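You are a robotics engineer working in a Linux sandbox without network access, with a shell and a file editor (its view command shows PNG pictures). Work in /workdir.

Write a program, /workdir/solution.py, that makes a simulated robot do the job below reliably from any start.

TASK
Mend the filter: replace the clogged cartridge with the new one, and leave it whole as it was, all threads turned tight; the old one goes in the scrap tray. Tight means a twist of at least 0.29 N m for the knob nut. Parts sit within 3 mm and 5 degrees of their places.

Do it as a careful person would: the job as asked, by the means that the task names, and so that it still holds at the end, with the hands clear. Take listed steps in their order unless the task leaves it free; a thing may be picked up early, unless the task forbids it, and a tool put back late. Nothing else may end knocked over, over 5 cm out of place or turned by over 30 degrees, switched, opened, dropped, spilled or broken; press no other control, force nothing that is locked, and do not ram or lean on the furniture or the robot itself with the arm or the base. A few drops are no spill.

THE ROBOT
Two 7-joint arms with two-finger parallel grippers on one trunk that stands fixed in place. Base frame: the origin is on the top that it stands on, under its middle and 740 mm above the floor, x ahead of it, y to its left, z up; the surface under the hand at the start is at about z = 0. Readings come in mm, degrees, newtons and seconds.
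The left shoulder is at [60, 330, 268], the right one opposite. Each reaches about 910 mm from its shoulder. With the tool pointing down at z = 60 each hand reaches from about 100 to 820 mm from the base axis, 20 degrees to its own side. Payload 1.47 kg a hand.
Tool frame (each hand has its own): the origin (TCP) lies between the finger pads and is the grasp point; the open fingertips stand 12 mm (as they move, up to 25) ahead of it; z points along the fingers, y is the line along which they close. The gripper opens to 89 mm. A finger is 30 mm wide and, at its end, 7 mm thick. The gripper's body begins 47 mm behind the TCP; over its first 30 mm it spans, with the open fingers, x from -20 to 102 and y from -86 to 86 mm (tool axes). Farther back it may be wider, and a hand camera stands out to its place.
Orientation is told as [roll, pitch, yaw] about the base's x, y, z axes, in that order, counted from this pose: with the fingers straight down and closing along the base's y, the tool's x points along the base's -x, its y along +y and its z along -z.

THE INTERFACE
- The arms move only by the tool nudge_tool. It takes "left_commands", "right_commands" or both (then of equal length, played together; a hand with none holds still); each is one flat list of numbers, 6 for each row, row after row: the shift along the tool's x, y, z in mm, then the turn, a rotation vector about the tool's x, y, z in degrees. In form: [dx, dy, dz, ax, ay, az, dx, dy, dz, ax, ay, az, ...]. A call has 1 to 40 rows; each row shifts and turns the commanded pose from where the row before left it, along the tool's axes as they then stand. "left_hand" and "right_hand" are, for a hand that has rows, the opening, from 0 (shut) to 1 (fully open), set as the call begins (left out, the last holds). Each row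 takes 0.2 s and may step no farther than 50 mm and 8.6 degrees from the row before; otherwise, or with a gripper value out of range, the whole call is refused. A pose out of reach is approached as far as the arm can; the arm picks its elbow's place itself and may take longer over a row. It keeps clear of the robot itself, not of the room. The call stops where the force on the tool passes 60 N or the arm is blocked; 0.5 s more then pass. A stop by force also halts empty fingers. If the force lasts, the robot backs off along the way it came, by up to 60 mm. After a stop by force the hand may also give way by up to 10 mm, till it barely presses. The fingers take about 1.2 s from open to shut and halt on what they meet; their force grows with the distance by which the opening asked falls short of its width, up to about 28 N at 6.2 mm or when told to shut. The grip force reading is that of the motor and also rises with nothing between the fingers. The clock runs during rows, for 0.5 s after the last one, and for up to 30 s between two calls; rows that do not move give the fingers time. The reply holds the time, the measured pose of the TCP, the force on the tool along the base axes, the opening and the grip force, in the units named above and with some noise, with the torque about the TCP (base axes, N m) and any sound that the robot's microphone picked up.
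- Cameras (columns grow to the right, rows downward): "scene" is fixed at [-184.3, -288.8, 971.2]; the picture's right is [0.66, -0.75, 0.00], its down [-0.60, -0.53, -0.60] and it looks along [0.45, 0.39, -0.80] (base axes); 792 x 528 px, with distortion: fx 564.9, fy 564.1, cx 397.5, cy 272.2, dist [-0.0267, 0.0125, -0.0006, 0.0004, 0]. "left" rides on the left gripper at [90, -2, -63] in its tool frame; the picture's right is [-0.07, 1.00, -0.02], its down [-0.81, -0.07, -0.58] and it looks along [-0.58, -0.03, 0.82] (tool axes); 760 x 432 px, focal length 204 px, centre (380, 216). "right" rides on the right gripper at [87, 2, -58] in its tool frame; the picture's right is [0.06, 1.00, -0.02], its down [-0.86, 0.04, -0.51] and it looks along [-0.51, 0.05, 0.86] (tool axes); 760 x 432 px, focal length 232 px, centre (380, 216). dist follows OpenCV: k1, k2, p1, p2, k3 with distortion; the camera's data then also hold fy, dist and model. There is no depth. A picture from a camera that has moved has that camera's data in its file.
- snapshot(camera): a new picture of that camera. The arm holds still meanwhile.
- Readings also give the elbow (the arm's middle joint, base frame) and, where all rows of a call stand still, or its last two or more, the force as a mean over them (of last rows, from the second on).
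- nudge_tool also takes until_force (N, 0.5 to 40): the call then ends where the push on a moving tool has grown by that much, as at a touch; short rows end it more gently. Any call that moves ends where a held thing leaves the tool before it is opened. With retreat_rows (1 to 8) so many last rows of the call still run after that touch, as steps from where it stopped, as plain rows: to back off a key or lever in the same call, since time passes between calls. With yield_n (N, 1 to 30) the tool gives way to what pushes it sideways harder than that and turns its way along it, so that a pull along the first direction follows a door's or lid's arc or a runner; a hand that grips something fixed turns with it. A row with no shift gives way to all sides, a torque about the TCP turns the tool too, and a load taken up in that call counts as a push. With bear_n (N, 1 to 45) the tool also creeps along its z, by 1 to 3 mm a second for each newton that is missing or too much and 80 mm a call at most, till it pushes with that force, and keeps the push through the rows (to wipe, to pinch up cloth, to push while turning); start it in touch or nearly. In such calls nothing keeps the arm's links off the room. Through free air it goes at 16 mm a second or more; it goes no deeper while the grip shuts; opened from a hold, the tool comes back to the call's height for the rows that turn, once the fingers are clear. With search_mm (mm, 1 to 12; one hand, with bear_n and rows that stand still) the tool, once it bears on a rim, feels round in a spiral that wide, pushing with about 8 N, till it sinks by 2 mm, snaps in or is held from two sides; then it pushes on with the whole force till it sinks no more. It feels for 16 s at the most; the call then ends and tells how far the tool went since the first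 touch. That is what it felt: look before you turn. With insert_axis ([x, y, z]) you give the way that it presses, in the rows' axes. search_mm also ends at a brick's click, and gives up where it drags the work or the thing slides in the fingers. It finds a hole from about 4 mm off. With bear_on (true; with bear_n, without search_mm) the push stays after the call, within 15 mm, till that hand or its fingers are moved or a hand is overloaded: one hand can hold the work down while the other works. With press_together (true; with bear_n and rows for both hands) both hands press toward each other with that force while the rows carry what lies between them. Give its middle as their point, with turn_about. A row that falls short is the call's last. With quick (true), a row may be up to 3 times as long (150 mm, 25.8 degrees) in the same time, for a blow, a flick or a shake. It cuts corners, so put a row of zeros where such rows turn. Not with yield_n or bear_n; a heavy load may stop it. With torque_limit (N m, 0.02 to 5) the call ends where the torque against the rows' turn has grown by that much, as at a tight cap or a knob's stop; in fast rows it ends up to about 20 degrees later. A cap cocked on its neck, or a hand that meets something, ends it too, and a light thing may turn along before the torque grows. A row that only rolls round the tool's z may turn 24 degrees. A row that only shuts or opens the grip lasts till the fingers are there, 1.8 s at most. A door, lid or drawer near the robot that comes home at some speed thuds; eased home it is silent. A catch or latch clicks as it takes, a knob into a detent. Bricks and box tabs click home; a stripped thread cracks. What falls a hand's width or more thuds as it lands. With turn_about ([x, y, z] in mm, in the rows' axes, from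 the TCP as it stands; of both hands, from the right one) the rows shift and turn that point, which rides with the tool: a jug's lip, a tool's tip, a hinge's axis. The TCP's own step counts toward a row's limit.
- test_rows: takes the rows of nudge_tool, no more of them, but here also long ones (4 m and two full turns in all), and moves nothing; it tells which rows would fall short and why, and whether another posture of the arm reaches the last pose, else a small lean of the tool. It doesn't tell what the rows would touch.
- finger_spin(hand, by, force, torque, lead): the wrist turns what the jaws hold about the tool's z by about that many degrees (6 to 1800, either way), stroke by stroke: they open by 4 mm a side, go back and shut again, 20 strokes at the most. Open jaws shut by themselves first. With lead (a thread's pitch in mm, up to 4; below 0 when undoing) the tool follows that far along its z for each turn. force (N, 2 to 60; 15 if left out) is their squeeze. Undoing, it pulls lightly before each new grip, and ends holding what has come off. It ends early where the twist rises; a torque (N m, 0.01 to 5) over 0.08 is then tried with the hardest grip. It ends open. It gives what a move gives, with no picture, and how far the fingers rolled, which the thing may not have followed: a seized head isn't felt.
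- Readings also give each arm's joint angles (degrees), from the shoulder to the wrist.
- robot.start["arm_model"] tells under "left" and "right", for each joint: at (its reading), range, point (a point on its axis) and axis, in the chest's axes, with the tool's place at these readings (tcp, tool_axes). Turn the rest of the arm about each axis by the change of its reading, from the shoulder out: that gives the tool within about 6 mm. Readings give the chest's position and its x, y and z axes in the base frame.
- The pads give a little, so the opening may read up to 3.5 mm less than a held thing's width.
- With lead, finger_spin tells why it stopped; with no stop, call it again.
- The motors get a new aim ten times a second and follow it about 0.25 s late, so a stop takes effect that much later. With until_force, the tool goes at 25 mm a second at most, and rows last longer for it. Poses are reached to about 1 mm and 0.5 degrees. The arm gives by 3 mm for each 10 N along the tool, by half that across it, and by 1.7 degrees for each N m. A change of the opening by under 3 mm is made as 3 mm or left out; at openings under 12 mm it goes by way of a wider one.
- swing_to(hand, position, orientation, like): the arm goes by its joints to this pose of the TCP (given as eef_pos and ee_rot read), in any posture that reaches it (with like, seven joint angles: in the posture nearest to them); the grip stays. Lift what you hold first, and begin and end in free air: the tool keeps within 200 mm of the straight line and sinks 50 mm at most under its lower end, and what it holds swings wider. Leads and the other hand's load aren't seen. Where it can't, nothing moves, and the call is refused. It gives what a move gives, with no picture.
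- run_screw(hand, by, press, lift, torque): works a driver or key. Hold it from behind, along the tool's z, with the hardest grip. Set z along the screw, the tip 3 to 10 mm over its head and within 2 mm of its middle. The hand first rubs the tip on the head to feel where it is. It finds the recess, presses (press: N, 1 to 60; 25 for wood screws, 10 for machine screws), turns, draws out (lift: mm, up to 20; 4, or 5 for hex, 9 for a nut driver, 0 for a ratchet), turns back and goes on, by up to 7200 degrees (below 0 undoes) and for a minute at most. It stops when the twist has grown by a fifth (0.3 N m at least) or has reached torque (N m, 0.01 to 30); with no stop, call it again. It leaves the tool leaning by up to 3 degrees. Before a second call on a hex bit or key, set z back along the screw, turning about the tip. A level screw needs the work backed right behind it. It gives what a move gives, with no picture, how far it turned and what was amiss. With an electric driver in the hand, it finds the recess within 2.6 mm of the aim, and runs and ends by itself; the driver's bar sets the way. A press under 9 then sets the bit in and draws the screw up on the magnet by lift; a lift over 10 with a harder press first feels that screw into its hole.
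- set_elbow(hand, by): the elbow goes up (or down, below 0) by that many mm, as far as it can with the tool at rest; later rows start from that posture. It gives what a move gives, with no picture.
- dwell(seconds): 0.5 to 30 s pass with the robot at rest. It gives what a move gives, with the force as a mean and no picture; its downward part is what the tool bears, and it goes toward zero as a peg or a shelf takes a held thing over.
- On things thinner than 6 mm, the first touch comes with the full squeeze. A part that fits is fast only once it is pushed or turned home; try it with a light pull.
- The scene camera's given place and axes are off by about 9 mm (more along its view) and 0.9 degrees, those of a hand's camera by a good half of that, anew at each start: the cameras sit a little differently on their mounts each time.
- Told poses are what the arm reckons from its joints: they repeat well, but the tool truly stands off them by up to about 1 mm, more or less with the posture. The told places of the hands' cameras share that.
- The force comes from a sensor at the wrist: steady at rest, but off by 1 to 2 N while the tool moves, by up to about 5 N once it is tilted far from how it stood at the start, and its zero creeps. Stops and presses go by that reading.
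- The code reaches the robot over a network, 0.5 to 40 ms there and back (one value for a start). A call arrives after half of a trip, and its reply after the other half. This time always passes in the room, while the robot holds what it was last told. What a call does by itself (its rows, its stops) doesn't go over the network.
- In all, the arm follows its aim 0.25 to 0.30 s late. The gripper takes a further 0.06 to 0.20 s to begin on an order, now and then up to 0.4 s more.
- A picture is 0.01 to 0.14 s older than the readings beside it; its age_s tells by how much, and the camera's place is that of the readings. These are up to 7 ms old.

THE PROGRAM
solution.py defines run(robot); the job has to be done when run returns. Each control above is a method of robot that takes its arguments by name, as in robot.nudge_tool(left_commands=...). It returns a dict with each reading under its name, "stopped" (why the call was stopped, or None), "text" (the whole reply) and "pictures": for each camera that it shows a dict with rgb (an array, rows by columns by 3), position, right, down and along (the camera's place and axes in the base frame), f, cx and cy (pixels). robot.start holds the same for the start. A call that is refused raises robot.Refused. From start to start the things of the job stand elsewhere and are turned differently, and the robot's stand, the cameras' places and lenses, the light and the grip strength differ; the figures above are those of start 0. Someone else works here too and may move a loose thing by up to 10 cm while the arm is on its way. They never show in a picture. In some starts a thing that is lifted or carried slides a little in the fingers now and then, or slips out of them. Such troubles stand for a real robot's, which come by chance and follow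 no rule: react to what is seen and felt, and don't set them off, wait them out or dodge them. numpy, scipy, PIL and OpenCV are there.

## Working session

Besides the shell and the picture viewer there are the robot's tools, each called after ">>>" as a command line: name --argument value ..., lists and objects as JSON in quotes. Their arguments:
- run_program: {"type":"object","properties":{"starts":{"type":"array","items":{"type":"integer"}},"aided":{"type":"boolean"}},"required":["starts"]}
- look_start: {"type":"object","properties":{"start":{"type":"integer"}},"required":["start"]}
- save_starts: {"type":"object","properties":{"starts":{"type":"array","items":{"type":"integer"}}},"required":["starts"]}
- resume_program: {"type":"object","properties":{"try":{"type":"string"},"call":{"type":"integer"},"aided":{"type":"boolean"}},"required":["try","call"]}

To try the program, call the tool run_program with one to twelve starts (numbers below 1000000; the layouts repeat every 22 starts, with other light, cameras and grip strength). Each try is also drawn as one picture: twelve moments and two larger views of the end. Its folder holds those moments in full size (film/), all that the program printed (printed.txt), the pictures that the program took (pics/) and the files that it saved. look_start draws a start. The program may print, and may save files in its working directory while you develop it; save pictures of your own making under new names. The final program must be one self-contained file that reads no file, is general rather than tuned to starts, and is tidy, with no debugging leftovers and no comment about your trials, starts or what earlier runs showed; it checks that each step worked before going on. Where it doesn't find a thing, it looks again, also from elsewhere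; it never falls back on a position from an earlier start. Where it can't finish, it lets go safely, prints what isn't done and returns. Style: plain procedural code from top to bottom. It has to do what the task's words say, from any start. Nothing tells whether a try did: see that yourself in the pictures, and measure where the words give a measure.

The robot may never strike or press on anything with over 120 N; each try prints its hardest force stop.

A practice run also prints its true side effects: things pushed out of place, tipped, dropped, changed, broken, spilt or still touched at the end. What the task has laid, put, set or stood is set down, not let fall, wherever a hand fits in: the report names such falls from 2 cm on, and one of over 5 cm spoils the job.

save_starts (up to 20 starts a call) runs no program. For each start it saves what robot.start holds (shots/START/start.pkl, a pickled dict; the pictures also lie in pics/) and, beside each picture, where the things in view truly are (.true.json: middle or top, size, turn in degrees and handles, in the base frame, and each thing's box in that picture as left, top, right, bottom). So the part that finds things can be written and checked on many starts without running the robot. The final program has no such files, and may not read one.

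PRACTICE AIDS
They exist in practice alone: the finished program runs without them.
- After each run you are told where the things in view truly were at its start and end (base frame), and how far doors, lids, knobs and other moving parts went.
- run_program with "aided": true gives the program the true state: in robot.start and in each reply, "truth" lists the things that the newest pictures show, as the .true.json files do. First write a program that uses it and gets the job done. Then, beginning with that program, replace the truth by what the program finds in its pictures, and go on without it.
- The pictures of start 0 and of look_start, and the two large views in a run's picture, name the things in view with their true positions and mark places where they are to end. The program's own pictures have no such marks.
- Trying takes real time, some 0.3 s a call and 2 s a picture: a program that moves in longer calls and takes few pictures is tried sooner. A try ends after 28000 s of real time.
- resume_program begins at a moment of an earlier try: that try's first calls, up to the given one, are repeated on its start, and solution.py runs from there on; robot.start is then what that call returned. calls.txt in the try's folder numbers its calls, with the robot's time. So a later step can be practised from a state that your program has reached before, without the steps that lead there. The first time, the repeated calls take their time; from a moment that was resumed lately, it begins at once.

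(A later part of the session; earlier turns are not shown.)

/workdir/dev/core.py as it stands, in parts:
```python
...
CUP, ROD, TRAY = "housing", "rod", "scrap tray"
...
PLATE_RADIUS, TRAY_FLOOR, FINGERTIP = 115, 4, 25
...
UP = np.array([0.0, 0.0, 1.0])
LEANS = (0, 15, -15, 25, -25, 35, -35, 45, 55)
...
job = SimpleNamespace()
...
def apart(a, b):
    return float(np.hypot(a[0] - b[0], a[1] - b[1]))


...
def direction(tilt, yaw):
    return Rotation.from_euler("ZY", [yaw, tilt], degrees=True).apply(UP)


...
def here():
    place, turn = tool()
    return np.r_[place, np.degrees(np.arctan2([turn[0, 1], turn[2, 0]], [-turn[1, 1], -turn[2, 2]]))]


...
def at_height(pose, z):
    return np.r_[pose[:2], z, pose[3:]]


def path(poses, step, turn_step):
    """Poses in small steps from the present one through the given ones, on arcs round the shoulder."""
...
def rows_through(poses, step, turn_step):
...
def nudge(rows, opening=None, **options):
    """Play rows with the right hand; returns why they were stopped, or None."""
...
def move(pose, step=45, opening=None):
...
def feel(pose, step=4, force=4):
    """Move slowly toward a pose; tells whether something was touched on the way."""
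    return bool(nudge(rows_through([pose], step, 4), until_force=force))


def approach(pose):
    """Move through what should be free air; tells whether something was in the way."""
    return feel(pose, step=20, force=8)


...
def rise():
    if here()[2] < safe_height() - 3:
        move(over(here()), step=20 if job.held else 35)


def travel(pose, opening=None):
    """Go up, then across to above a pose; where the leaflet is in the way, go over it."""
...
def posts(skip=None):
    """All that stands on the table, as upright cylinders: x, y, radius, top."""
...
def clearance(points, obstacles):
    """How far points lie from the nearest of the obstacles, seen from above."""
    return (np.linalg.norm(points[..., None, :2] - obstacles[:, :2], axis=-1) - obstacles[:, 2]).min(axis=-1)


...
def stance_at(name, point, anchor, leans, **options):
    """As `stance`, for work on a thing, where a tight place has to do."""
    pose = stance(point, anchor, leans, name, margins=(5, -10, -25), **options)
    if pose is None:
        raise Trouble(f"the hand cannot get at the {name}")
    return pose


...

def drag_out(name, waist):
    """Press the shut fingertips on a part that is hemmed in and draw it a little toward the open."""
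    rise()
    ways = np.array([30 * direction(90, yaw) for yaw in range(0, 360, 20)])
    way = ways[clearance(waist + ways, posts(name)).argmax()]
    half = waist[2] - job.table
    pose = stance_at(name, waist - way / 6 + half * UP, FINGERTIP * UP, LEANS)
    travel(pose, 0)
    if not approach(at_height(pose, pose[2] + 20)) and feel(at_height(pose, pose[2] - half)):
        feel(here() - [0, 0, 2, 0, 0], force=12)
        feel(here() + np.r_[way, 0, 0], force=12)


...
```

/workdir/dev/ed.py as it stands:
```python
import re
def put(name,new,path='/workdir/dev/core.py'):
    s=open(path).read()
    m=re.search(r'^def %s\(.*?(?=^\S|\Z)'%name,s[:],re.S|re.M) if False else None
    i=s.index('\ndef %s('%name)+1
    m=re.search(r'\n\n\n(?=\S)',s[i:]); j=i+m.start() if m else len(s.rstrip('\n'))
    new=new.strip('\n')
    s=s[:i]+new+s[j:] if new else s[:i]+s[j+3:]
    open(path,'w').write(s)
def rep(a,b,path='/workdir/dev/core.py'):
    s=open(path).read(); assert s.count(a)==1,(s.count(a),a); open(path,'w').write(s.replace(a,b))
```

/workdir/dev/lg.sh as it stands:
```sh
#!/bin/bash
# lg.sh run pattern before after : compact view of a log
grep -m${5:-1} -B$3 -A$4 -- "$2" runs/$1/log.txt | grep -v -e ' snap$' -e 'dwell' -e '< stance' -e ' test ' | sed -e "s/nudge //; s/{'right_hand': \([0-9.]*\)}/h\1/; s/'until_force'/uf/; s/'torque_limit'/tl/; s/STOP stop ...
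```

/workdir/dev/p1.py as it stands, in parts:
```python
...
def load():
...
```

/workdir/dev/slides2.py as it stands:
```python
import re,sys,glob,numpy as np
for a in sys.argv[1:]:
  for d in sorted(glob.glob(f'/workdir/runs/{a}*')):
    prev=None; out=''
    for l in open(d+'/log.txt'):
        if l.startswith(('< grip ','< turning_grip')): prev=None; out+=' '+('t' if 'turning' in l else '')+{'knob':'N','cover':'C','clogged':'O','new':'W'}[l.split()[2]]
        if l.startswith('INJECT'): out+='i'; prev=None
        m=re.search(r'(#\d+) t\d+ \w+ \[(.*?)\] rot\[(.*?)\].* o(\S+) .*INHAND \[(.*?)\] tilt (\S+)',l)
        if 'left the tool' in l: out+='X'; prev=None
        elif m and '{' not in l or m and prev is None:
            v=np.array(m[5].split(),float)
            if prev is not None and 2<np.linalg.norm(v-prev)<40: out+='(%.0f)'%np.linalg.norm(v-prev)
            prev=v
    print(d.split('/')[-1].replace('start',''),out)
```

```bash
cd /workdir; cat dev/sum.sh; dev/sum.sh 023_start50 1 2000 | cut -c1-200 | head -120
```

```text
#!/bin/bash
# sum.sh run from to
grep -e INJECT -e '< find_fallen' -e '< turning_grip' -e '< grip_fallen' -e '^! \(remove\|fit_\|scrap\|measure\|recover\)' -e 'MOVED' -e 'left the tool' -e 'REFUSED' -e 'passed its limit' -B1 runs/$1/log.txt | grep -e INJECT -e '< fit_body' -e '< turning_grip' -e '< grip_fallen' -e '^! \(remove\|fit_\|scrap\|measure\|recover\)' -e MOVED -e 'passed its limit  ' | sed -e 's/ cartridge//g; s/knob //g; s/< turning_grip .* ->/ grip/; s/< grip_fallen .* -> //; s/< fit_body 2 0\./\nfit /; s/\.[0-9]//g; s/  MOVED \([a-z ]*\)\[.*-> / {\1/; s/ seen at.*/}/' | cut -c1-90 | tr '\n' ' ' | sed 's/ fit /\nfit /g; s/  */ /g' | sed -n "${2:-1},${3:-14}p" | cut -c1-200; echo
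! remove_nut Trouble('the nut slipped out of the fingers') {nut [640 -140 6] -52 tilt 180} 
fit 54 [641 -141 0 180 0] grip [630 -153 10 48 60 -1 90] False {nut [626 -166 6] -52 tilt 180} {nut [647 -190 6] -52 tilt 180} 
fit 55 [647 -191 0 180 0] grip [631 -194 10 13 60 -1 90] False {nut [618 -190 6] -52 tilt 180} {nut [609 -163 6] -52 tilt 180} 
fit 56 [608 -163 0 180 0] grip [603 -171 16 -118 -30 1 90] True 
fit 54 [447 -258 14 90 72] grip [450 -249 30 72 -30 1 0] True 
fit 73 [451 -252 11 0 0] ! fit_new Trouble('the new slipped out of the fingers') {new [214 183 20] 126 tilt 90} {new [150 270 20] -54 tilt 90} 
fit 66 [150 271 20 90 36] grip (None, 1, 90) {new [153 267 20] -54 tilt 90} 
fit 69 [152 267 20 90 216] grip (None, 1, 90) {new [150 271 20] -54 tilt 90} 
fit 71 [149 271 20 90 216] grip (None, 1, 90) {new [153 267 20] -53 tilt 90} 
fit 67 [153 267 20 90 36] grip (None, 1, 90) {new [158 262 20] -53 tilt 90} 
fit 68 [157 263 20 90 216] grip (None, 1, 90) {new [162 257 20] -53 tilt 90} 
fit 68 [162 258 20 90 216] grip (None, 1, 90) {new [166 252 20] -53 tilt 90} ! recover Trouble('the new cannot be stood up') 
fit 66 [166 252 20 90 216] grip (None, 1, 90) {new [171 249 20] -54 tilt 90} 
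fit 64 [173 250 20 90 36] grip [177 252 29 36 -30 1 90] True ! recover Trouble('the new slipped out of the fingers') 
fit 71 [171 202 20 90 36] grip [175 204 29 36 -30 1 0] True 
fit 67 [165 45 36 0 0] {new [162 -2 36] 63 tilt 0} 
```

View /workdir/runs/023_start50/film.png

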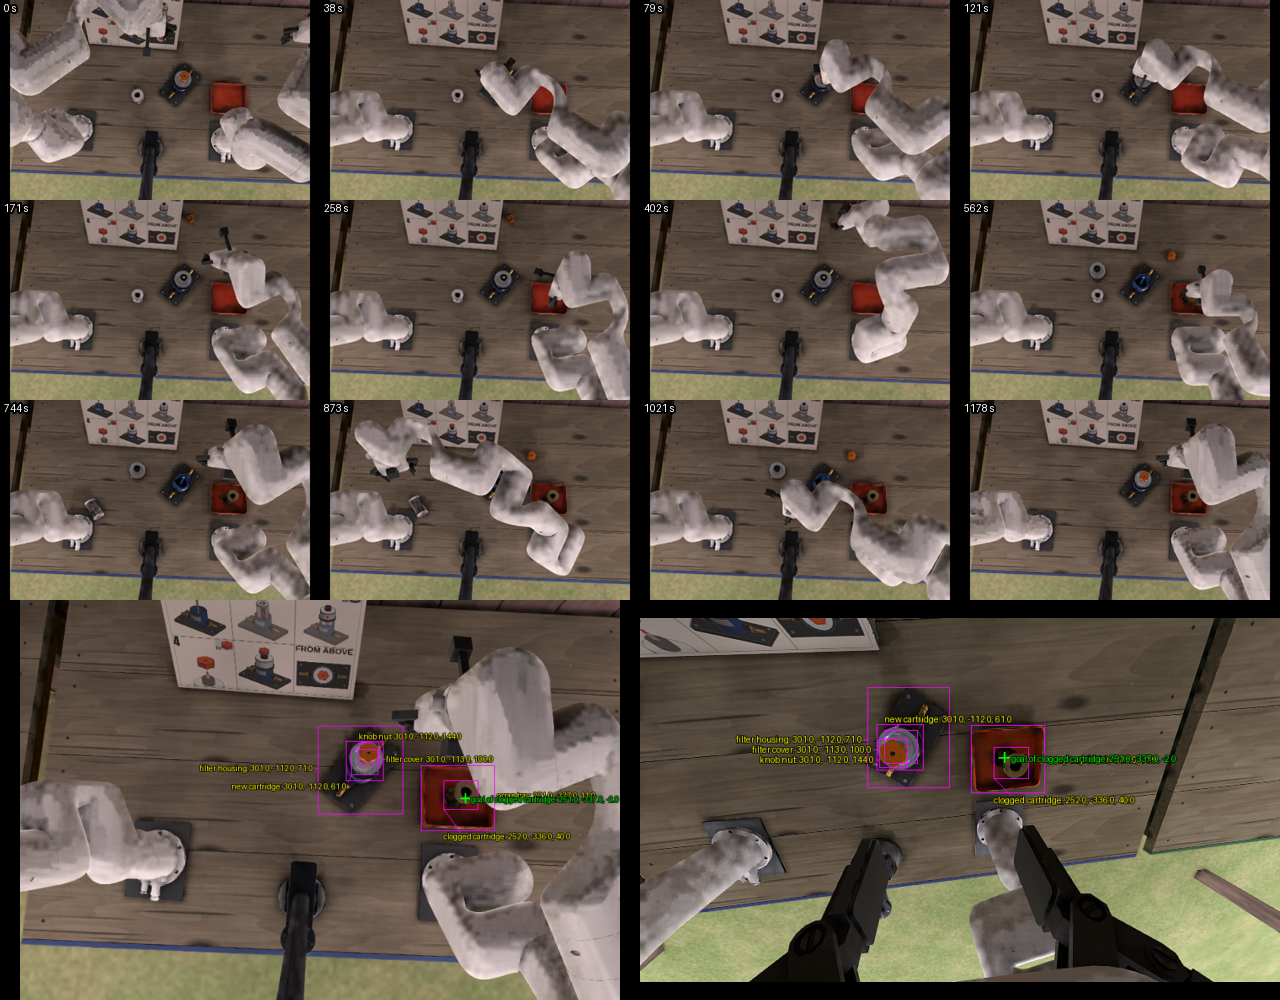

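```bash
cd /workdir; W=170 dev/lg.sh 023_start50 '> drag_out new' 0 13 7 | grep -v "stance\|test " | cut -c1-150 | head -70
```

```text
> drag_out new [150.0 271.0 20.5]
#426 t654 [232.9 220.5 194.7] rot[-0.2 -15.0 156.7] F[0.7 0.2 0.7] Tz0.03 o0.0 h0.0
#427 t660 [151.4 271.3 90.7] rot[0.0 -15.0 156.7] F[0.4 0.2 0.6] Tz0.03 o0.0 {uf: 8}
#428 t662 [151.3 271.5 71.1] rot[0.0 -15.0 157.2] F[0.1 0.1 0.9] Tz0.01 o0.0 {uf: 4} STOP 7 force
#429 t663 [151.0 271.9 71.2] rot[0.0 -15.0 157.3] F[-0.5 -1.1 4.1] Tz0.01 o0.0 {uf: 12}
MOVED new [148.0 272.0 20.0] -54.0 -> [153.0 267.0 20.0] -54.0 tilt 90 seen at #430
#430 t665 [174.5 252.0 68.8] rot[0.0 -15.0 157.2] F[0.5 0.0 0.4] Tz0.02 o0.0 {uf: 12}
#431 t667 [174.4 252.4 68.8] rot[0.1 -15.0 157.2] F[0.4 0.2 0.3] Tz0.02 o88.7 h1.0
#432 t670 [175.5 252.1 399.0] rot[0.1 -14.9 157.2] F[0.2 0.4 0.0] Tz0.02 o88.7 
#433 t672 swing [280.2 -190.3 400.2] rot[0.1 10.1 179.9] F[-0.5 0.2 0.1] Tz-0.01 o88.7 {'hand': 'right'}
#435 t676 [226.7 213.5 222.8] rot[-0.1 30.1 -38.5] F[0.0 0.5 0.9] Tz0.05 o88.7 
--
> drag_out new [152.0 267.0 20.5]
#455 t690 [230.9 216.2 195.8] rot[0.4 -15.3 156.6] F[-0.2 0.4 0.4] Tz0.03 o0.0 h0.0
#456 t696 [154.4 268.4 90.3] rot[0.2 -14.8 156.8] F[0.4 0.3 0.4] Tz0.03 o0.0 {uf: 8}
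#457 t698 [154.2 267.0 71.6] rot[-0.2 -15.0 156.8] F[0.4 0.3 0.5] Tz0.03 o0.0 {uf: 4} STOP 7 force
#458 t699 [153.9 267.6 71.5] rot[0.1 -14.9 156.3] F[-0.7 -0.9 3.6] Tz0.03 o0.0 {uf: 12}
MOVED new [153.0 267.0 20.0] -54.0 -> [150.0 271.0 20.0] -54.0 tilt 90 seen at #459
#459 t701 [177.7 248.2 69.8] rot[0.1 -14.9 156.3] F[0.4 0.3 0.4] Tz0.02 o0.0 {uf: 12}
#460 t703 [177.6 248.2 69.6] rot[0.1 -14.8 156.3] F[0.5 0.3 0.4] Tz0.02 o88.4 h1.0
#461 t706 [177.0 246.8 398.6] rot[-0.1 -14.8 156.7] F[0.6 0.9 0.0] Tz0.05 o88.4 
#462 t708 swing [279.8 -190.8 400.3] rot[0.1 10.1 -179.9] F[-0.7 0.4 -0.4] Tz-0.01 o88.4 {'hand': 'right'}
#464 t712 [226.8 211.9 222.4] rot[-0.3 30.2 -38.9] F[0.1 0.8 0.7] Tz0.06 o88.4 
--
> drag_out new [149.0 271.0 20.5]
#484 t727 [232.2 219.2 194.8] rot[-0.2 -15.1 157.1] F[0.7 0.0 0.5] Tz0.03 o0.0 h0.0
#485 t733 [151.5 272.0 90.5] rot[-0.2 -15.1 157.2] F[0.2 0.3 0.6] Tz0.03 o0.0 {uf: 8}
#486 t735 [151.0 273.2 71.3] rot[0.2 -14.8 157.1] F[0.1 0.0 1.4] Tz0.02 o0.0 {uf: 4} STOP 7 force
#487 t736 [151.2 272.8 71.2] rot[0.1 -14.9 157.1] F[-0.5 -0.3 3.8] Tz0.01 o0.0 {uf: 12}
MOVED new [149.0 272.0 20.0] -54.0 -> [153.0 267.0 20.0] -53.0 tilt 90 seen at #488
#488 t738 [174.6 252.7 69.6] rot[-0.2 -15.1 157.1] F[0.2 0.5 0.4] Tz0.05 o0.0 {uf: 12}
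#489 t740 [174.4 252.8 69.5] rot[-0.2 -15.1 157.1] F[0.3 0.5 0.4] Tz0.05 o88.7 h1.0
#490 t742 [172.5 253.6 399.2] rot[0.0 -14.8 157.0] F[0.1 0.8 -0.1] Tz0.02 o88.7 
#491 t744 swing [279.7 -190.5 400.5] rot[0.0 9.9 -180.0] F[-0.6 0.2 0.1] Tz0.00 o88.7 {'hand': 'right'}
#493 t749 [228.7 213.1 222.2] rot[-0.1 30.0 -38.4] F[0.2 0.8 0.9] Tz0.07 o88.7 
--
> drag_out new [153.0 267.0 20.5]
#515 t763 [231.5 217.1 195.7] rot[0.3 -15.1 156.6] F[0.3 0.1 0.3] Tz0.02 o0.0 h0.0
#516 t769 [155.4 267.8 89.9] rot[0.0 -15.3 156.7] F[0.2 0.2 0.7] Tz0.03 o0.0 {uf: 8}
#517 t771 [155.0 267.4 71.6] rot[0.0 -15.3 156.7] F[-0.1 -0.2 1.6] Tz0.02 o0.0 {uf: 4} STOP 7 force
#518 t772 [155.4 267.9 71.5] rot[-0.3 -14.8 156.8] F[-0.6 -0.7 3.9] Tz0.01 o0.0 {uf: 12}
MOVED new [154.0 267.0 20.0] -53.0 -> [158.0 262.0 20.0] -53.0 tilt 90 seen at #519
#519 t774 [178.7 248.3 69.1] rot[0.3 -15.0 156.6] F[0.2 0.1 0.6] Tz0.02 o0.0 {uf: 12}
#520 t776 [178.8 248.2 68.9] rot[0.4 -15.0 156.6] F[0.2 0.1 0.6] Tz0.02 o88.7 h1.0
#521 t778 [177.4 248.2 400.2] rot[0.0 -14.7 156.7] F[0.2 0.6 0.6] Tz0.04 o88.7 
#522 t780 swing [280.3 -190.8 400.4] rot[-0.1 10.1 -179.9] F[-0.4 0.0 -0.2] Tz0.00 o88.7 {'hand': 'right'}
#524 t785 [227.0 211.9 221.4] rot[0.0 30.0 -38.8] F[0.4 0.4 1.1] Tz0.05 o88.7 
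--
> drag_out new [157.0 263.0 20.5]
#544 t799 [230.0 215.9 195.9] rot[-0.4 -15.1 156.2] F[0.7 0.4 0.7] Tz0.04 o0.0 h0.0
#545 t805 [158.7 262.9 89.7] rot[0.3 -14.9 155.9] F[0.2 0.1 0.7] Tz0.01 o0.0 {uf: 8}
#546 t807 [159.5 263.3 71.6] rot[-0.2 -15.1 156.0] F[0.0 0.0 1.2] Tz0.02 o0.0 {uf: 4} STOP 7 force
#547 t807 [159.3 263.6 71.6] rot[-0.3 -15.1 156.1] F[-0.6 -1.2 4.2] Tz0.01 o0.0 {uf: 12}
MOVED new [157.0 262.0 20.0] -53.0 -> [162.0 257.0 20.0] -53.0 tilt 90 seen at #548
#548 t810 [182.1 243.8 69.6] rot[0.2 -14.9 155.9] F[0.1 0.2 0.6] Tz0.02 o0.0 {uf: 12}
#549 t812 [182.4 244.2 69.8] rot[0.3 -15.2 155.9] F[0.2 0.1 0.5] Tz0.02 o88.7 h1.0
#550 t814 [181.3 245.0 398.8] rot[0.0 -14.9 156.0] F[-0.1 0.4 0.2] Tz0.02 o88.7 
#551 t816 swing [279.8 -190.6 400.2] rot[-0.2 10.1 -179.8] F[-0.6 -0.1 0.1] Tz0.00 o88.7 {'hand': 'right'}
#553 t820 [217.5 197.9 221.7] rot[-0.1 29.8 -54.4] F[-0.3 0.7 0.6] Tz0.03 o88.7 
--
> drag_out new [162.0 258.0 20.5]
#575 t834 [229.3 213.8 194.9] rot[-0.5 -14.9 155.4] F[0.0 0.4 0.7] Tz0.02 o0.0 h0.0
#576 t840 [163.7 258.0 89.7] rot[0.2 -14.6 155.8] F[0.2 -0.1 0.6] Tz0.02 o0.0 {uf: 8}
#577 t842 [164.0 258.5 71.5] rot[-0.2 -14.8 155.9] F[0.3 0.1 1.2] Tz0.03 o0.0 {uf: 4} STOP 7 force
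#578 t842 [164.0 258.9 71.6] rot[-0.1 -15.3 155.9] F[-0.5 -1.3 4.4] Tz0.03 o0.0 {uf: 12}
MOVED new [162.0 258.0 20.0] -53.0 -> [166.0 252.0 20.0] -53.0 tilt 90 seen at #579
#579 t844 [187.1 238.6 69.8] rot[0.4 -15.1 155.3] F[0.2 0.1 0.6] Tz0.01 o0.0 {uf: 12}
#580 t846 [187.0 238.5 69.6] rot[0.4 -15.1 155.3] F[0.2 0.0 0.5] Tz0.02 o88.7 h1.0
#581 t848 [185.3 237.9 400.4] rot[-0.2 -14.8 155.5] F[-0.1 0.0 0.4] Tz0.01 o88.7 
#582 t851 swing [279.7 -190.5 400.2] rot[-0.1 9.8 -179.9] F[-0.6 -0.1 0.4] Tz-0.01 o88.7 {'hand': 'right'}
```

```bash
cd /workdir; ls dev; python3 - <<'E'
import sys; sys.path.insert(0,'dev')
from ed import *
put('drag_out','''
def drag_out(name, waist):
    """Press the shut fingertips on a part that is hemmed in and draw it a little toward the open."""
    rise()
    ways = np.array([40 * direction(90, yaw) for yaw in range(0, 360, 20)])
    way = ways[clearance(waist + ways, posts(name)).argmax()]
    half = waist[2] - job.table
    pose = stance_at(name, waist - way / 8 + half * UP, FINGERTIP * UP, LEANS)
    travel(pose, 0)
    if not approach(at_height(pose, pose[2] + 20)) and feel(at_height(pose, pose[2] - half)):
        nudge(rows_through([here()] * 3 + [here() + np.r_[way, 0, 0]], 3, 4), bear_n=6)
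''')
import pickle
R=pickle.load(open('runs/023_start50/rec.pkl','rb'))
for r in R:
    if 395<r['n']<430: print(r['n'],r['stack'][-4:])
r=[r for r in R if r['n']<426][-1]; print(r['state'])
E
grep -n "^ *[0-9]* " runs/023_start50/calls.txt | sed -n '1,3p'; grep -n "6[45][0-9]\.[0-9]* s" runs/023_start50/calls.txt | cut -c1-120 | head -30
```

```text
base.py
core.py
core_v3.py
core_v4.py
e1.py
e10.py
e2.py
e3.py
e4.py
e5.py
e6.py
e7.py
e8.py
e9.py
ed.py
kin.py
lg.sh
p1.py
p2.py
rec.py
slides.py
slides2.py
sum.sh
t1.py
t2.py
t3.py
t4.py
t5.py
t6.py
t7.py
t8.py
wrap.py
x1.py
x2.py
x3.py
x4.py
397 ['find_fallen', 'likely_places', 'sweep', 'look']
399 ['find_fallen', 'likely_places', 'sweep', 'look']
401 ['find_fallen', 'likely_places', 'sweep', 'look']
403 ['find_fallen', 'likely_places', 'sweep', 'look']
406 ['recover', 'find_again', 'find_fallen', 'look']
409 ['recover', 'find_again', 'find_fallen', 'look']
413 ['recover', 'find_again', 'find_fallen', 'look']
418 ['recover', 'find_again', 'find_fallen', 'look']
424 ['recover', 'find_again', 'find_fallen', 'look']
{'fix': array([-3.2673874 ,  1.06235338, -1.99154899, -0.01692527,  0.18335592,
       -0.0450192 ]), 'scale': 0.9522727272727273, 'table': np.float64(-5.239531354319496), 'top': {'knob nut': array([ 451.50078341, -252.0059548 ,   17.6150141 ]), 'new cartridge': array([222.1       ,  75.5       ,  78.56046865]), 'scrap tray': array([ 251.09254456, -336.0279541 ,   28.0900141 ]), 'cover': array([345.82220029,  90.49942531,  60.46624981]), 'clogged cartridge': array([ 251.80128096, -335.85829549,   82.56059236]), 'housing': array([ 301.12060023, -112.63273225,   67.13319592]), 'rod': array([ 301.12060023, -112.63273225,  147.12410501])}, 'seat': {'cover': np.float64(132.24001410022584), 'new cartridge': np.float64(102.4195595547713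)}, 'leaflet': array([[475.28621393, -94.29680152,  10.        ,  -5.23953135],
       [474.76272148, -79.30593911,  10.        ,  -5.23953135],
       [474.23922903, -64.31507671,  10.        ,  -5.23953135],
       ...,
       [670.50049899, 332.77624014,  10.        , 264.76046865],
       [669.97700654, 347.76710254,  10.        , 264.76046865],
       [669.45351409, 362.75796495,  10.        , 264.76046865]],
      shape=(465, 4)), 'held': None, 'lost': 'new cartridge', 'tray_corners': array([[-73.054115,  76.78624 ],
       [-68.27062 , -81.0688  ],
       [ 73.054115, -76.78624 ],
       [ 68.27062 ,  81.0688  ]], dtype=float32), 'eye': array([ 86.08194261,   2.97066929, -62.11452553]), 'orange': np.float32(0.66449356), 'torque_zero': 0.0, 'lean': np.float64(0.0), 'offset': array([ 0.15151541, -0.        ,  6.5405077 ])}
1:1 2.2 s nudge_tool
2:2 5.6 s swing_to
3:3 8.4 s swing_to
408:408 645.9 s nudge_tool
409:409 645.9 s snapshot
410:410 646.0 s test_rows
411:411 646.0 s test_rows
412:412 649.3 s nudge_tool
413:413 649.4 s snapshot
414:414 649.4 s test_rows
415:415 649.4 s test_rows
416:416 649.5 s test_rows
417:417 650.2 s nudge_tool
418:418 650.2 s snapshot
419:419 650.3 s test_rows
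420:420 650.3 s test_rows
421:421 650.4 s test_rows
422:422 650.4 s test_rows
423:423 651.3 s nudge_tool
424:424 651.4 s snapshot
425:425 652.8 s test_rows
426:426 654.3 s nudge_tool
```

```bash
cd /workdir; cat > dev/mkres.py <<'E'
import sys,pickle,base64
run,n,body=sys.argv[1],int(sys.argv[2]),sys.argv[3]
R=pickle.load(open(f'runs/{run}/rec.pkl','rb')); st=[r for r in R if r['n']==n][0]['state']
s=open('dev/core.py').read()+open('dev/wrap.py').read()+f'''
import base64 as _b
def _run(robot):
    vars(job).update(_pk.loads(_b.b64decode({base64.b64encode(pickle.dumps(st))!r})),robot=robot)
    job.reading=robot.dwell(seconds=0.5)
'''+''.join('    '+l+'\n' for l in body.split('\n'))
open('solution.py','w').write(s)
E
python3 dev/mkres.py 023_start50 424 'job.top[NEW][:2]=150,271
job.survey=[]
find_again(NEW)
print(job.top[NEW])'
```

```text
(no output)
```

>>> resume_program --try "023_start50" --call 424 --aided true

```text
start 50: the program crashed; ended at 888 s after 304 calls; force stops 0; side effects: none; picture: runs/024_start50/film.png
truly, at the start (base frame, mm): filter housing middle [301.0, -112.0, 71.0], turned -35.0 degrees; new cartridge middle [222.0, 76.0, 36.0], turned -3.0 degrees; filter cover middle [301.0, -112.0, 100.0], turned -35.0 degrees; knob nut middle [301.0, -112.0, 144.0], turned -35.0 degrees; clogged cartridge middle [301.0, -112.0, 61.0], turned -35.0 degrees; tray top [251.0, -337.0, -2.0], turned -88.0 degrees; leaflet middle [565.0, 128.0, 127.0], turned -90.0 degrees; scrap tray middle [251.0, -337.0, 11.0], turned -88.0 degrees
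truly, at the end (base frame, mm): filter housing middle [301.0, -112.0, 71.0], turned -35.0 degrees; new cartridge middle [221.0, 346.0, 20.0], turned 153.0 degrees; filter cover middle [347.0, 91.0, 27.0], turned -22.0 degrees; knob nut middle [452.0, -251.0, 6.0], turned 168.0 degrees; clogged cartridge middle [252.0, -336.0, 40.0], turned -79.0 degrees; tray top [251.0, -337.0, -2.0], turned -88.0 degrees; scrap tray middle [251.0, -337.0, 11.0], turned -88.0 degrees
t 887.5 calls 304 scale 0.952 table -5.2
Traceback (most recent call last):
  File "solution.py", line 1156, in run
    try: _run(_Proxy(robot))
         ~~~~^^^^^^^^^^^^^^^
  File "solution.py", line 1167, in _run
    find_again(NEW)
    ~~~~~~~~~~^^^^^
  File "solution.py", line 1138, in g
    try: r=fn(*a,**k)
           ~~^^^^^^^^
  File "solution.py", line 952, in find_again
    raise Trouble(f"the {name} cannot be stood up")
<run_path>.Trouble: the new cartridge cannot be stood up
```

```bash
cd /workdir; dev/sum.sh 024_start50 1 20;  W=170 dev/lg.sh 024_start50 '> drag_out new' 0 9 7 | grep -v "stance\|test \|swing\|h1.0" | cut -c1-150 | head -50
```

```text
fit 68 [149 272 20 90 36] grip (None, 1, 90) {new [162 261 20] -54 tilt 90} {new [166 275 20] -53 tilt 90} 
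fit 72 [166 275 20 90 216] grip (None, 1, 90) {new [176 279 20] -54 tilt 90} {new [177 292 20] -52 tilt 90} 
fit 67 [176 292 20 90 216] grip (None, 1, 90) {new [196 290 20] 128 tilt 90} {new [195 305 20] 129 tilt 90} 
fit 62 [195 305 20 90 42] grip (None, 1, 90) {new [216 305 20] 129 tilt 90} {new [205 320 20] 151 tilt 90} 
fit 68 [205 320 20 90 60] grip (None, 1, 90) {new [219 323 20] 151 tilt 90} {new [212 341 20] 151 tilt 90} 
fit 68 [213 342 20 90 60] grip (None, 1, 90) {new [221 342 20] 151 tilt 90} {new [221 346 20] 153 tilt 90} 

> drag_out new [149.0 272.0 20.5]
#32 t684 [233.9 220.4 194.6] rot[-0.1 -15.1 157.1] F[0.4 0.3 0.5] Tz0.03 o0.0 h0.0
#33 t691 [151.5 272.8 90.7] rot[0.0 -15.1 157.2] F[0.4 0.1 0.3] Tz0.02 o0.0 {uf: 8}
#34 t693 [151.4 273.4 71.5] rot[-0.1 -15.1 157.1] F[0.0 0.0 1.2] Tz0.02 o0.0 {uf: 4} STOP 7 force
MOVED new [148.0 272.0 20.0] -54.0 -> [162.0 261.0 20.0] -54.0 tilt 90 seen at #35
#35 t696 [180.2 248.1 65.6] rot[0.4 -15.0 156.7] F[-1.3 -2.4 6.0] Tz0.09 o0.0 {'bear_n': 6}
MOVED new [162.0 261.0 20.0] -54.0 -> [166.0 275.0 20.0] -53.0 tilt 90 seen at #36
#37 t701 [178.0 247.5 398.3] rot[-0.3 -14.8 156.8] F[0.5 0.3 0.4] Tz0.02 o88.7 
--
> drag_out new [166.0 275.0 20.5]
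#64 t722 [241.6 234.5 195.4] rot[0.3 -15.0 155.3] F[0.1 0.3 0.2] Tz0.03 o0.0 h0.0
#65 t728 [167.3 274.8 90.7] rot[-0.3 -14.7 155.6] F[0.5 0.1 0.3] Tz0.02 o0.0 {uf: 8}
#66 t730 [167.8 274.1 71.3] rot[0.0 -15.1 155.5] F[0.5 0.4 1.0] Tz0.04 o0.0 {uf: 4} STOP 7 force
MOVED new [166.0 275.0 20.0] -53.0 -> [176.0 279.0 20.0] -54.0 tilt 90 seen at #67
#67 t734 [202.4 261.7 62.5] rot[0.0 -15.3 155.7] F[-1.0 -1.7 4.9] Tz0.08 o0.0 {'bear_n': 6}
MOVED new [176.0 279.0 20.0] -54.0 -> [177.0 292.0 20.0] -52.0 tilt 90 seen at #68
#69 t739 [201.5 262.6 398.8] rot[0.1 -14.8 155.6] F[-0.2 -0.1 0.3] Tz0.00 o88.7 
--
> drag_out new [176.0 292.0 20.5]
#106 t759 [255.3 267.6 196.3] rot[0.4 -15.1 169.8] F[0.4 0.3 0.7] Tz0.03 o0.0 h0.0
#107 t765 [177.4 292.9 89.8] rot[0.0 -15.3 170.0] F[0.5 0.3 0.7] Tz0.03 o0.0 {uf: 8}
#108 t767 [177.8 293.1 72.2] rot[-0.1 -14.8 170.0] F[0.4 0.1 1.0] Tz0.01 o0.0 {uf: 4} STOP 7 force
MOVED new [177.0 292.0 20.0] -52.0 -> [196.0 290.0 20.0] 128.0 tilt 90 seen at #109
#109 t771 [211.7 279.7 66.2] rot[-0.1 -15.0 170.1] F[-1.7 -2.5 5.9] Tz0.05 o0.0 {'bear_n': 6}
MOVED new [196.0 290.0 20.0] 128.0 -> [195.0 305.0 20.0] 129.0 tilt 90 seen at #110
#111 t776 [211.4 279.4 357.0] rot[-0.1 -15.2 170.0] F[0.3 0.1 0.5] Tz0.03 o88.4  | right hand out of reach, approached as far as the arm can: row 8 (r
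--
> drag_out new [195.0 305.0 20.5]
#165 t797 [263.0 297.5 195.0] rot[-0.3 -15.0 -161.5] F[0.4 0.1 0.5] Tz0.02 o0.0 h0.0
#166 t803 [196.1 309.2 91.2] rot[0.0 -15.2 -161.6] F[0.3 -0.3 0.9] Tz-0.01 o0.0 {uf: 8}
#167 t805 [195.7 309.7 72.4] rot[0.0 -15.2 -161.6] F[0.2 -0.1 1.6] Tz0.01 o0.0 {uf: 4} STOP 8 force
MOVED new [195.0 305.0 20.0] 129.0 -> [216.0 305.0 20.0] 129.0 tilt 90 seen at #168
#168 t808 [231.6 295.0 66.6] rot[-0.1 -15.2 -161.6] F[-0.2 -1.5 3.4] Tz0.00 o0.0 {'bear_n': 6}
MOVED new [216.0 305.0 20.0] 129.0 -> [205.0 320.0 20.0] 151.0 tilt 90 seen at #169
#170 t813 [231.3 295.0 235.3] rot[0.1 -15.0 -161.7] F[0.3 0.0 0.6] Tz0.00 o88.7  | right hand out of reach, approached as far as the arm can: row 5 (r
--
> drag_out new [205.0 320.0 20.5]
--
> drag_out new [213.0 342.0 20.5]
```

```bash
cd /workdir; python3 - <<'E'
import sys; sys.path.insert(0,'dev')
from ed import *
put('drag_out','''
def drag_out(name, waist):
    """Press the shut fingertips on a part that is hemmed in and draw it toward the open table near the filter."""
    rise()
    ends = waist + [40 * direction(90, yaw) for yaw in range(0, 360, 20)]
    way = ends[np.argmax(2 * clearance(ends, posts(name)) - [apart(end, job.top[CUP]) for end in ends])] - waist
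    half = waist[2] - job.table
    pose = stance_at(name, waist - way / 8 + half * UP, FINGERTIP * UP, LEANS)
    travel(pose, 0)
    if not approach(at_height(pose, pose[2] + 20)) and feel(at_height(pose, pose[2] - half)):
        nudge(rows_through([here()] * 3 + [here() + np.r_[way, 0, 0]], 3, 4), bear_n=6)
    move(at_height(here(), here()[2] + 20))
''')
E
python3 dev/mkres.py 023_start50 424 'job.top[NEW][:2]=150,271
job.survey=[]
find_again(NEW)
print(job.top[NEW])'
```

```text
(no output)
```

>>> resume_program --try "023_start50" --call 424 --aided true

```text
start 50: the program crashed; ended at 777 s after 99 calls; force stops 0; side effects: none; picture: runs/025_start50/film.png
truly, at the start (base frame, mm): filter housing middle [301.0, -112.0, 71.0], turned -35.0 degrees; new cartridge middle [222.0, 76.0, 36.0], turned -3.0 degrees; filter cover middle [301.0, -112.0, 100.0], turned -35.0 degrees; knob nut middle [301.0, -112.0, 144.0], turned -35.0 degrees; clogged cartridge middle [301.0, -112.0, 61.0], turned -35.0 degrees; tray top [251.0, -337.0, -2.0], turned -88.0 degrees; leaflet middle [565.0, 128.0, 127.0], turned -90.0 degrees; scrap tray middle [251.0, -337.0, 11.0], turned -88.0 degrees
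truly, at the end (base frame, mm): filter housing middle [301.0, -112.0, 71.0], turned -35.0 degrees; new cartridge middle [227.0, 316.0, 26.0], turned -36.0 degrees; filter cover middle [347.0, 91.0, 27.0], turned -22.0 degrees; knob nut middle [452.0, -251.0, 6.0], turned 168.0 degrees; clogged cartridge middle [252.0, -336.0, 40.0], turned -79.0 degrees; leaflet middle [565.0, 128.0, 127.0], turned -90.0 degrees
t 776.5 calls 99 scale 0.952 table -5.2
Traceback (most recent call last):
  File "solution.py", line 1157, in run
    try: _run(_Proxy(robot))
         ~~~~^^^^^^^^^^^^^^^
  File "solution.py", line 1168, in _run
    find_again(NEW)
    ~~~~~~~~~~^^^^^
  File "solution.py", line 1139, in g
    try: r=fn(*a,**k)
           ~~^^^^^^^^
  File "solution.py", line 951, in find_again
    turn_over(name, waist, tilt, yaw)
    ~~~~~~~~~^^^^^^^^^^^^^^^^^^^^^^^^
  File "solution.py", line 1139, in g
    try: r=fn(*a,**k)
           ~~^^^^^^^^
  File "solution.py", line 917, in turn_over
    set_down(free_spots(name), job.table, later=[15 - 45 * way] if goal else [])
    ~~~~~~~~^^^^^^^^^^^^^^^^^^^^^^^^^^^^^^^^^^^^^^^^^^^^^^^^^^^^^^^^^^^^^^^^^^^^
  File "solution.py", line 1139, in g
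    try: r=fn(*a,**k)
           ~~^^^^^^^^
  File "solution.py", line 637, in set_down
    travel(pose)
    ~~~~~~^^^^^^
  File "solution.py", line 201, in travel
    move(stop, opening=opening)
    ~~~~^^^^^^^^^^^^^^^^^^^^^^^
  File "solution.py", line 156, in move
    stopped = nudge(rows_through([pose], step, 7.5), opening)
  File "solution.py", line 144, in nudge
    raise Trouble(f"the {job.lost} slipped out of the fingers")
<run_path>.Trouble: the new cartridge slipped out of the fingers
```

```bash
cd /workdir; dev/sum.sh 025_start50 1 20
```

```text
fit 70 [149 272 20 90 36] grip (None, 1, 90) {new [161 262 20] -54 tilt 90} 
fit 68 [161 263 20 90 36] grip (None, 1, 90) {new [174 251 20] -53 tilt 90} {new [180 243 20] -53 tilt 90} 
fit 70 [180 244 20 90 36] grip [184 246 29 36 -30 1 0] True 
```

```bash
cd /workdir; W=230 dev/lg.sh 025_start50 '< grip_fallen' 4 12 1 | grep -v "test "; python3 dev/slides2.py 023 | cut -c1-220; python3 dev/slides2.py 022 | cut -c1-220
```

```text
#93 t760 [230.2 216.2 195.3] rot[0.1 -29.9 -144.0] F[0.7 -0.1 0.9] Tz-0.03 o69.7 h0.78
#94 t766 [183.8 246.5 69.2] rot[0.2 -29.9 -144.0] F[0.7 -0.2 1.1] Tz-0.03 o69.7 {uf: 8}
#95 t769 [184.9 247.1 29.1] rot[0.2 -29.9 -144.0] F[0.7 -0.1 1.1] Tz-0.03 o69.7 {uf: 4}
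#96 t771 [185.7 247.0 29.4] rot[0.0 -30.2 -144.1] F[1.0 -0.4 1.4] Tz-0.01 o49.6 h0.0
< grip_fallen new [184.0 246.9 29.1 36.0 -30.0] -> True 
> set_down  -5.24
#97 t774 [229.9 216.8 244.0] rot[0.0 -30.2 -144.1] F[1.0 -0.6 -0.2] Tz-0.08 o49.6  IN [-0.8 0.2 10.9] tilt 90 yaw -54.0
#99 t776 [188.9 101.2 244.7] rot[0.0 27.7 -100.2] F[-1.2 0.8 0.0] Tz-0.08 o4.1  IN [91.8 -1.5 294.1] tilt 99 yaw -41.0 STOP 11 the held thing left the tool; the comm | heard: thud
! set_down Trouble('the new slipped out of the fingers')
! turn_over Trouble('the new slipped out of the fingers')
! find_again Trouble('the new slipped out of the fingers')
023_49  N(3) C O W C N
023_50  NX tN tN tN tN C O WX tW tW tW tW tW tW tW tWX tW W(5) C N
023_51  N(3) C O W C N
023_52  N(3) C O W(2) C N
023_53  N(4) C O W C N
023_54  N(4) C O W W C N
023_55  N(4) C O W C N
023_56  N C O W C N
023_57  N C O W C N
023_58  N(3) C O W C N
023_59  N(2) C O W(2) CX C N
023_60  N(3) C O W C N
022_37  N C O W C N
022_38  N CX O W W(8) C N N
022_39  N C O W C N
022_40  N C O W(7) W C N
022_41  N C O W C N
022_42  N C O W C N
022_43  N(2)(3) C O W C N
022_44  N C O W C N
022_45  N(8) CX O W C N
022_46  N C O W C N
022_47  NX tN tN C O W(2) W C N
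022_48  N(3) C O W C N
```

```bash
cd /workdir; cat dev/core.py dev/wrap.py > solution.py
```

```text
(no output)
```

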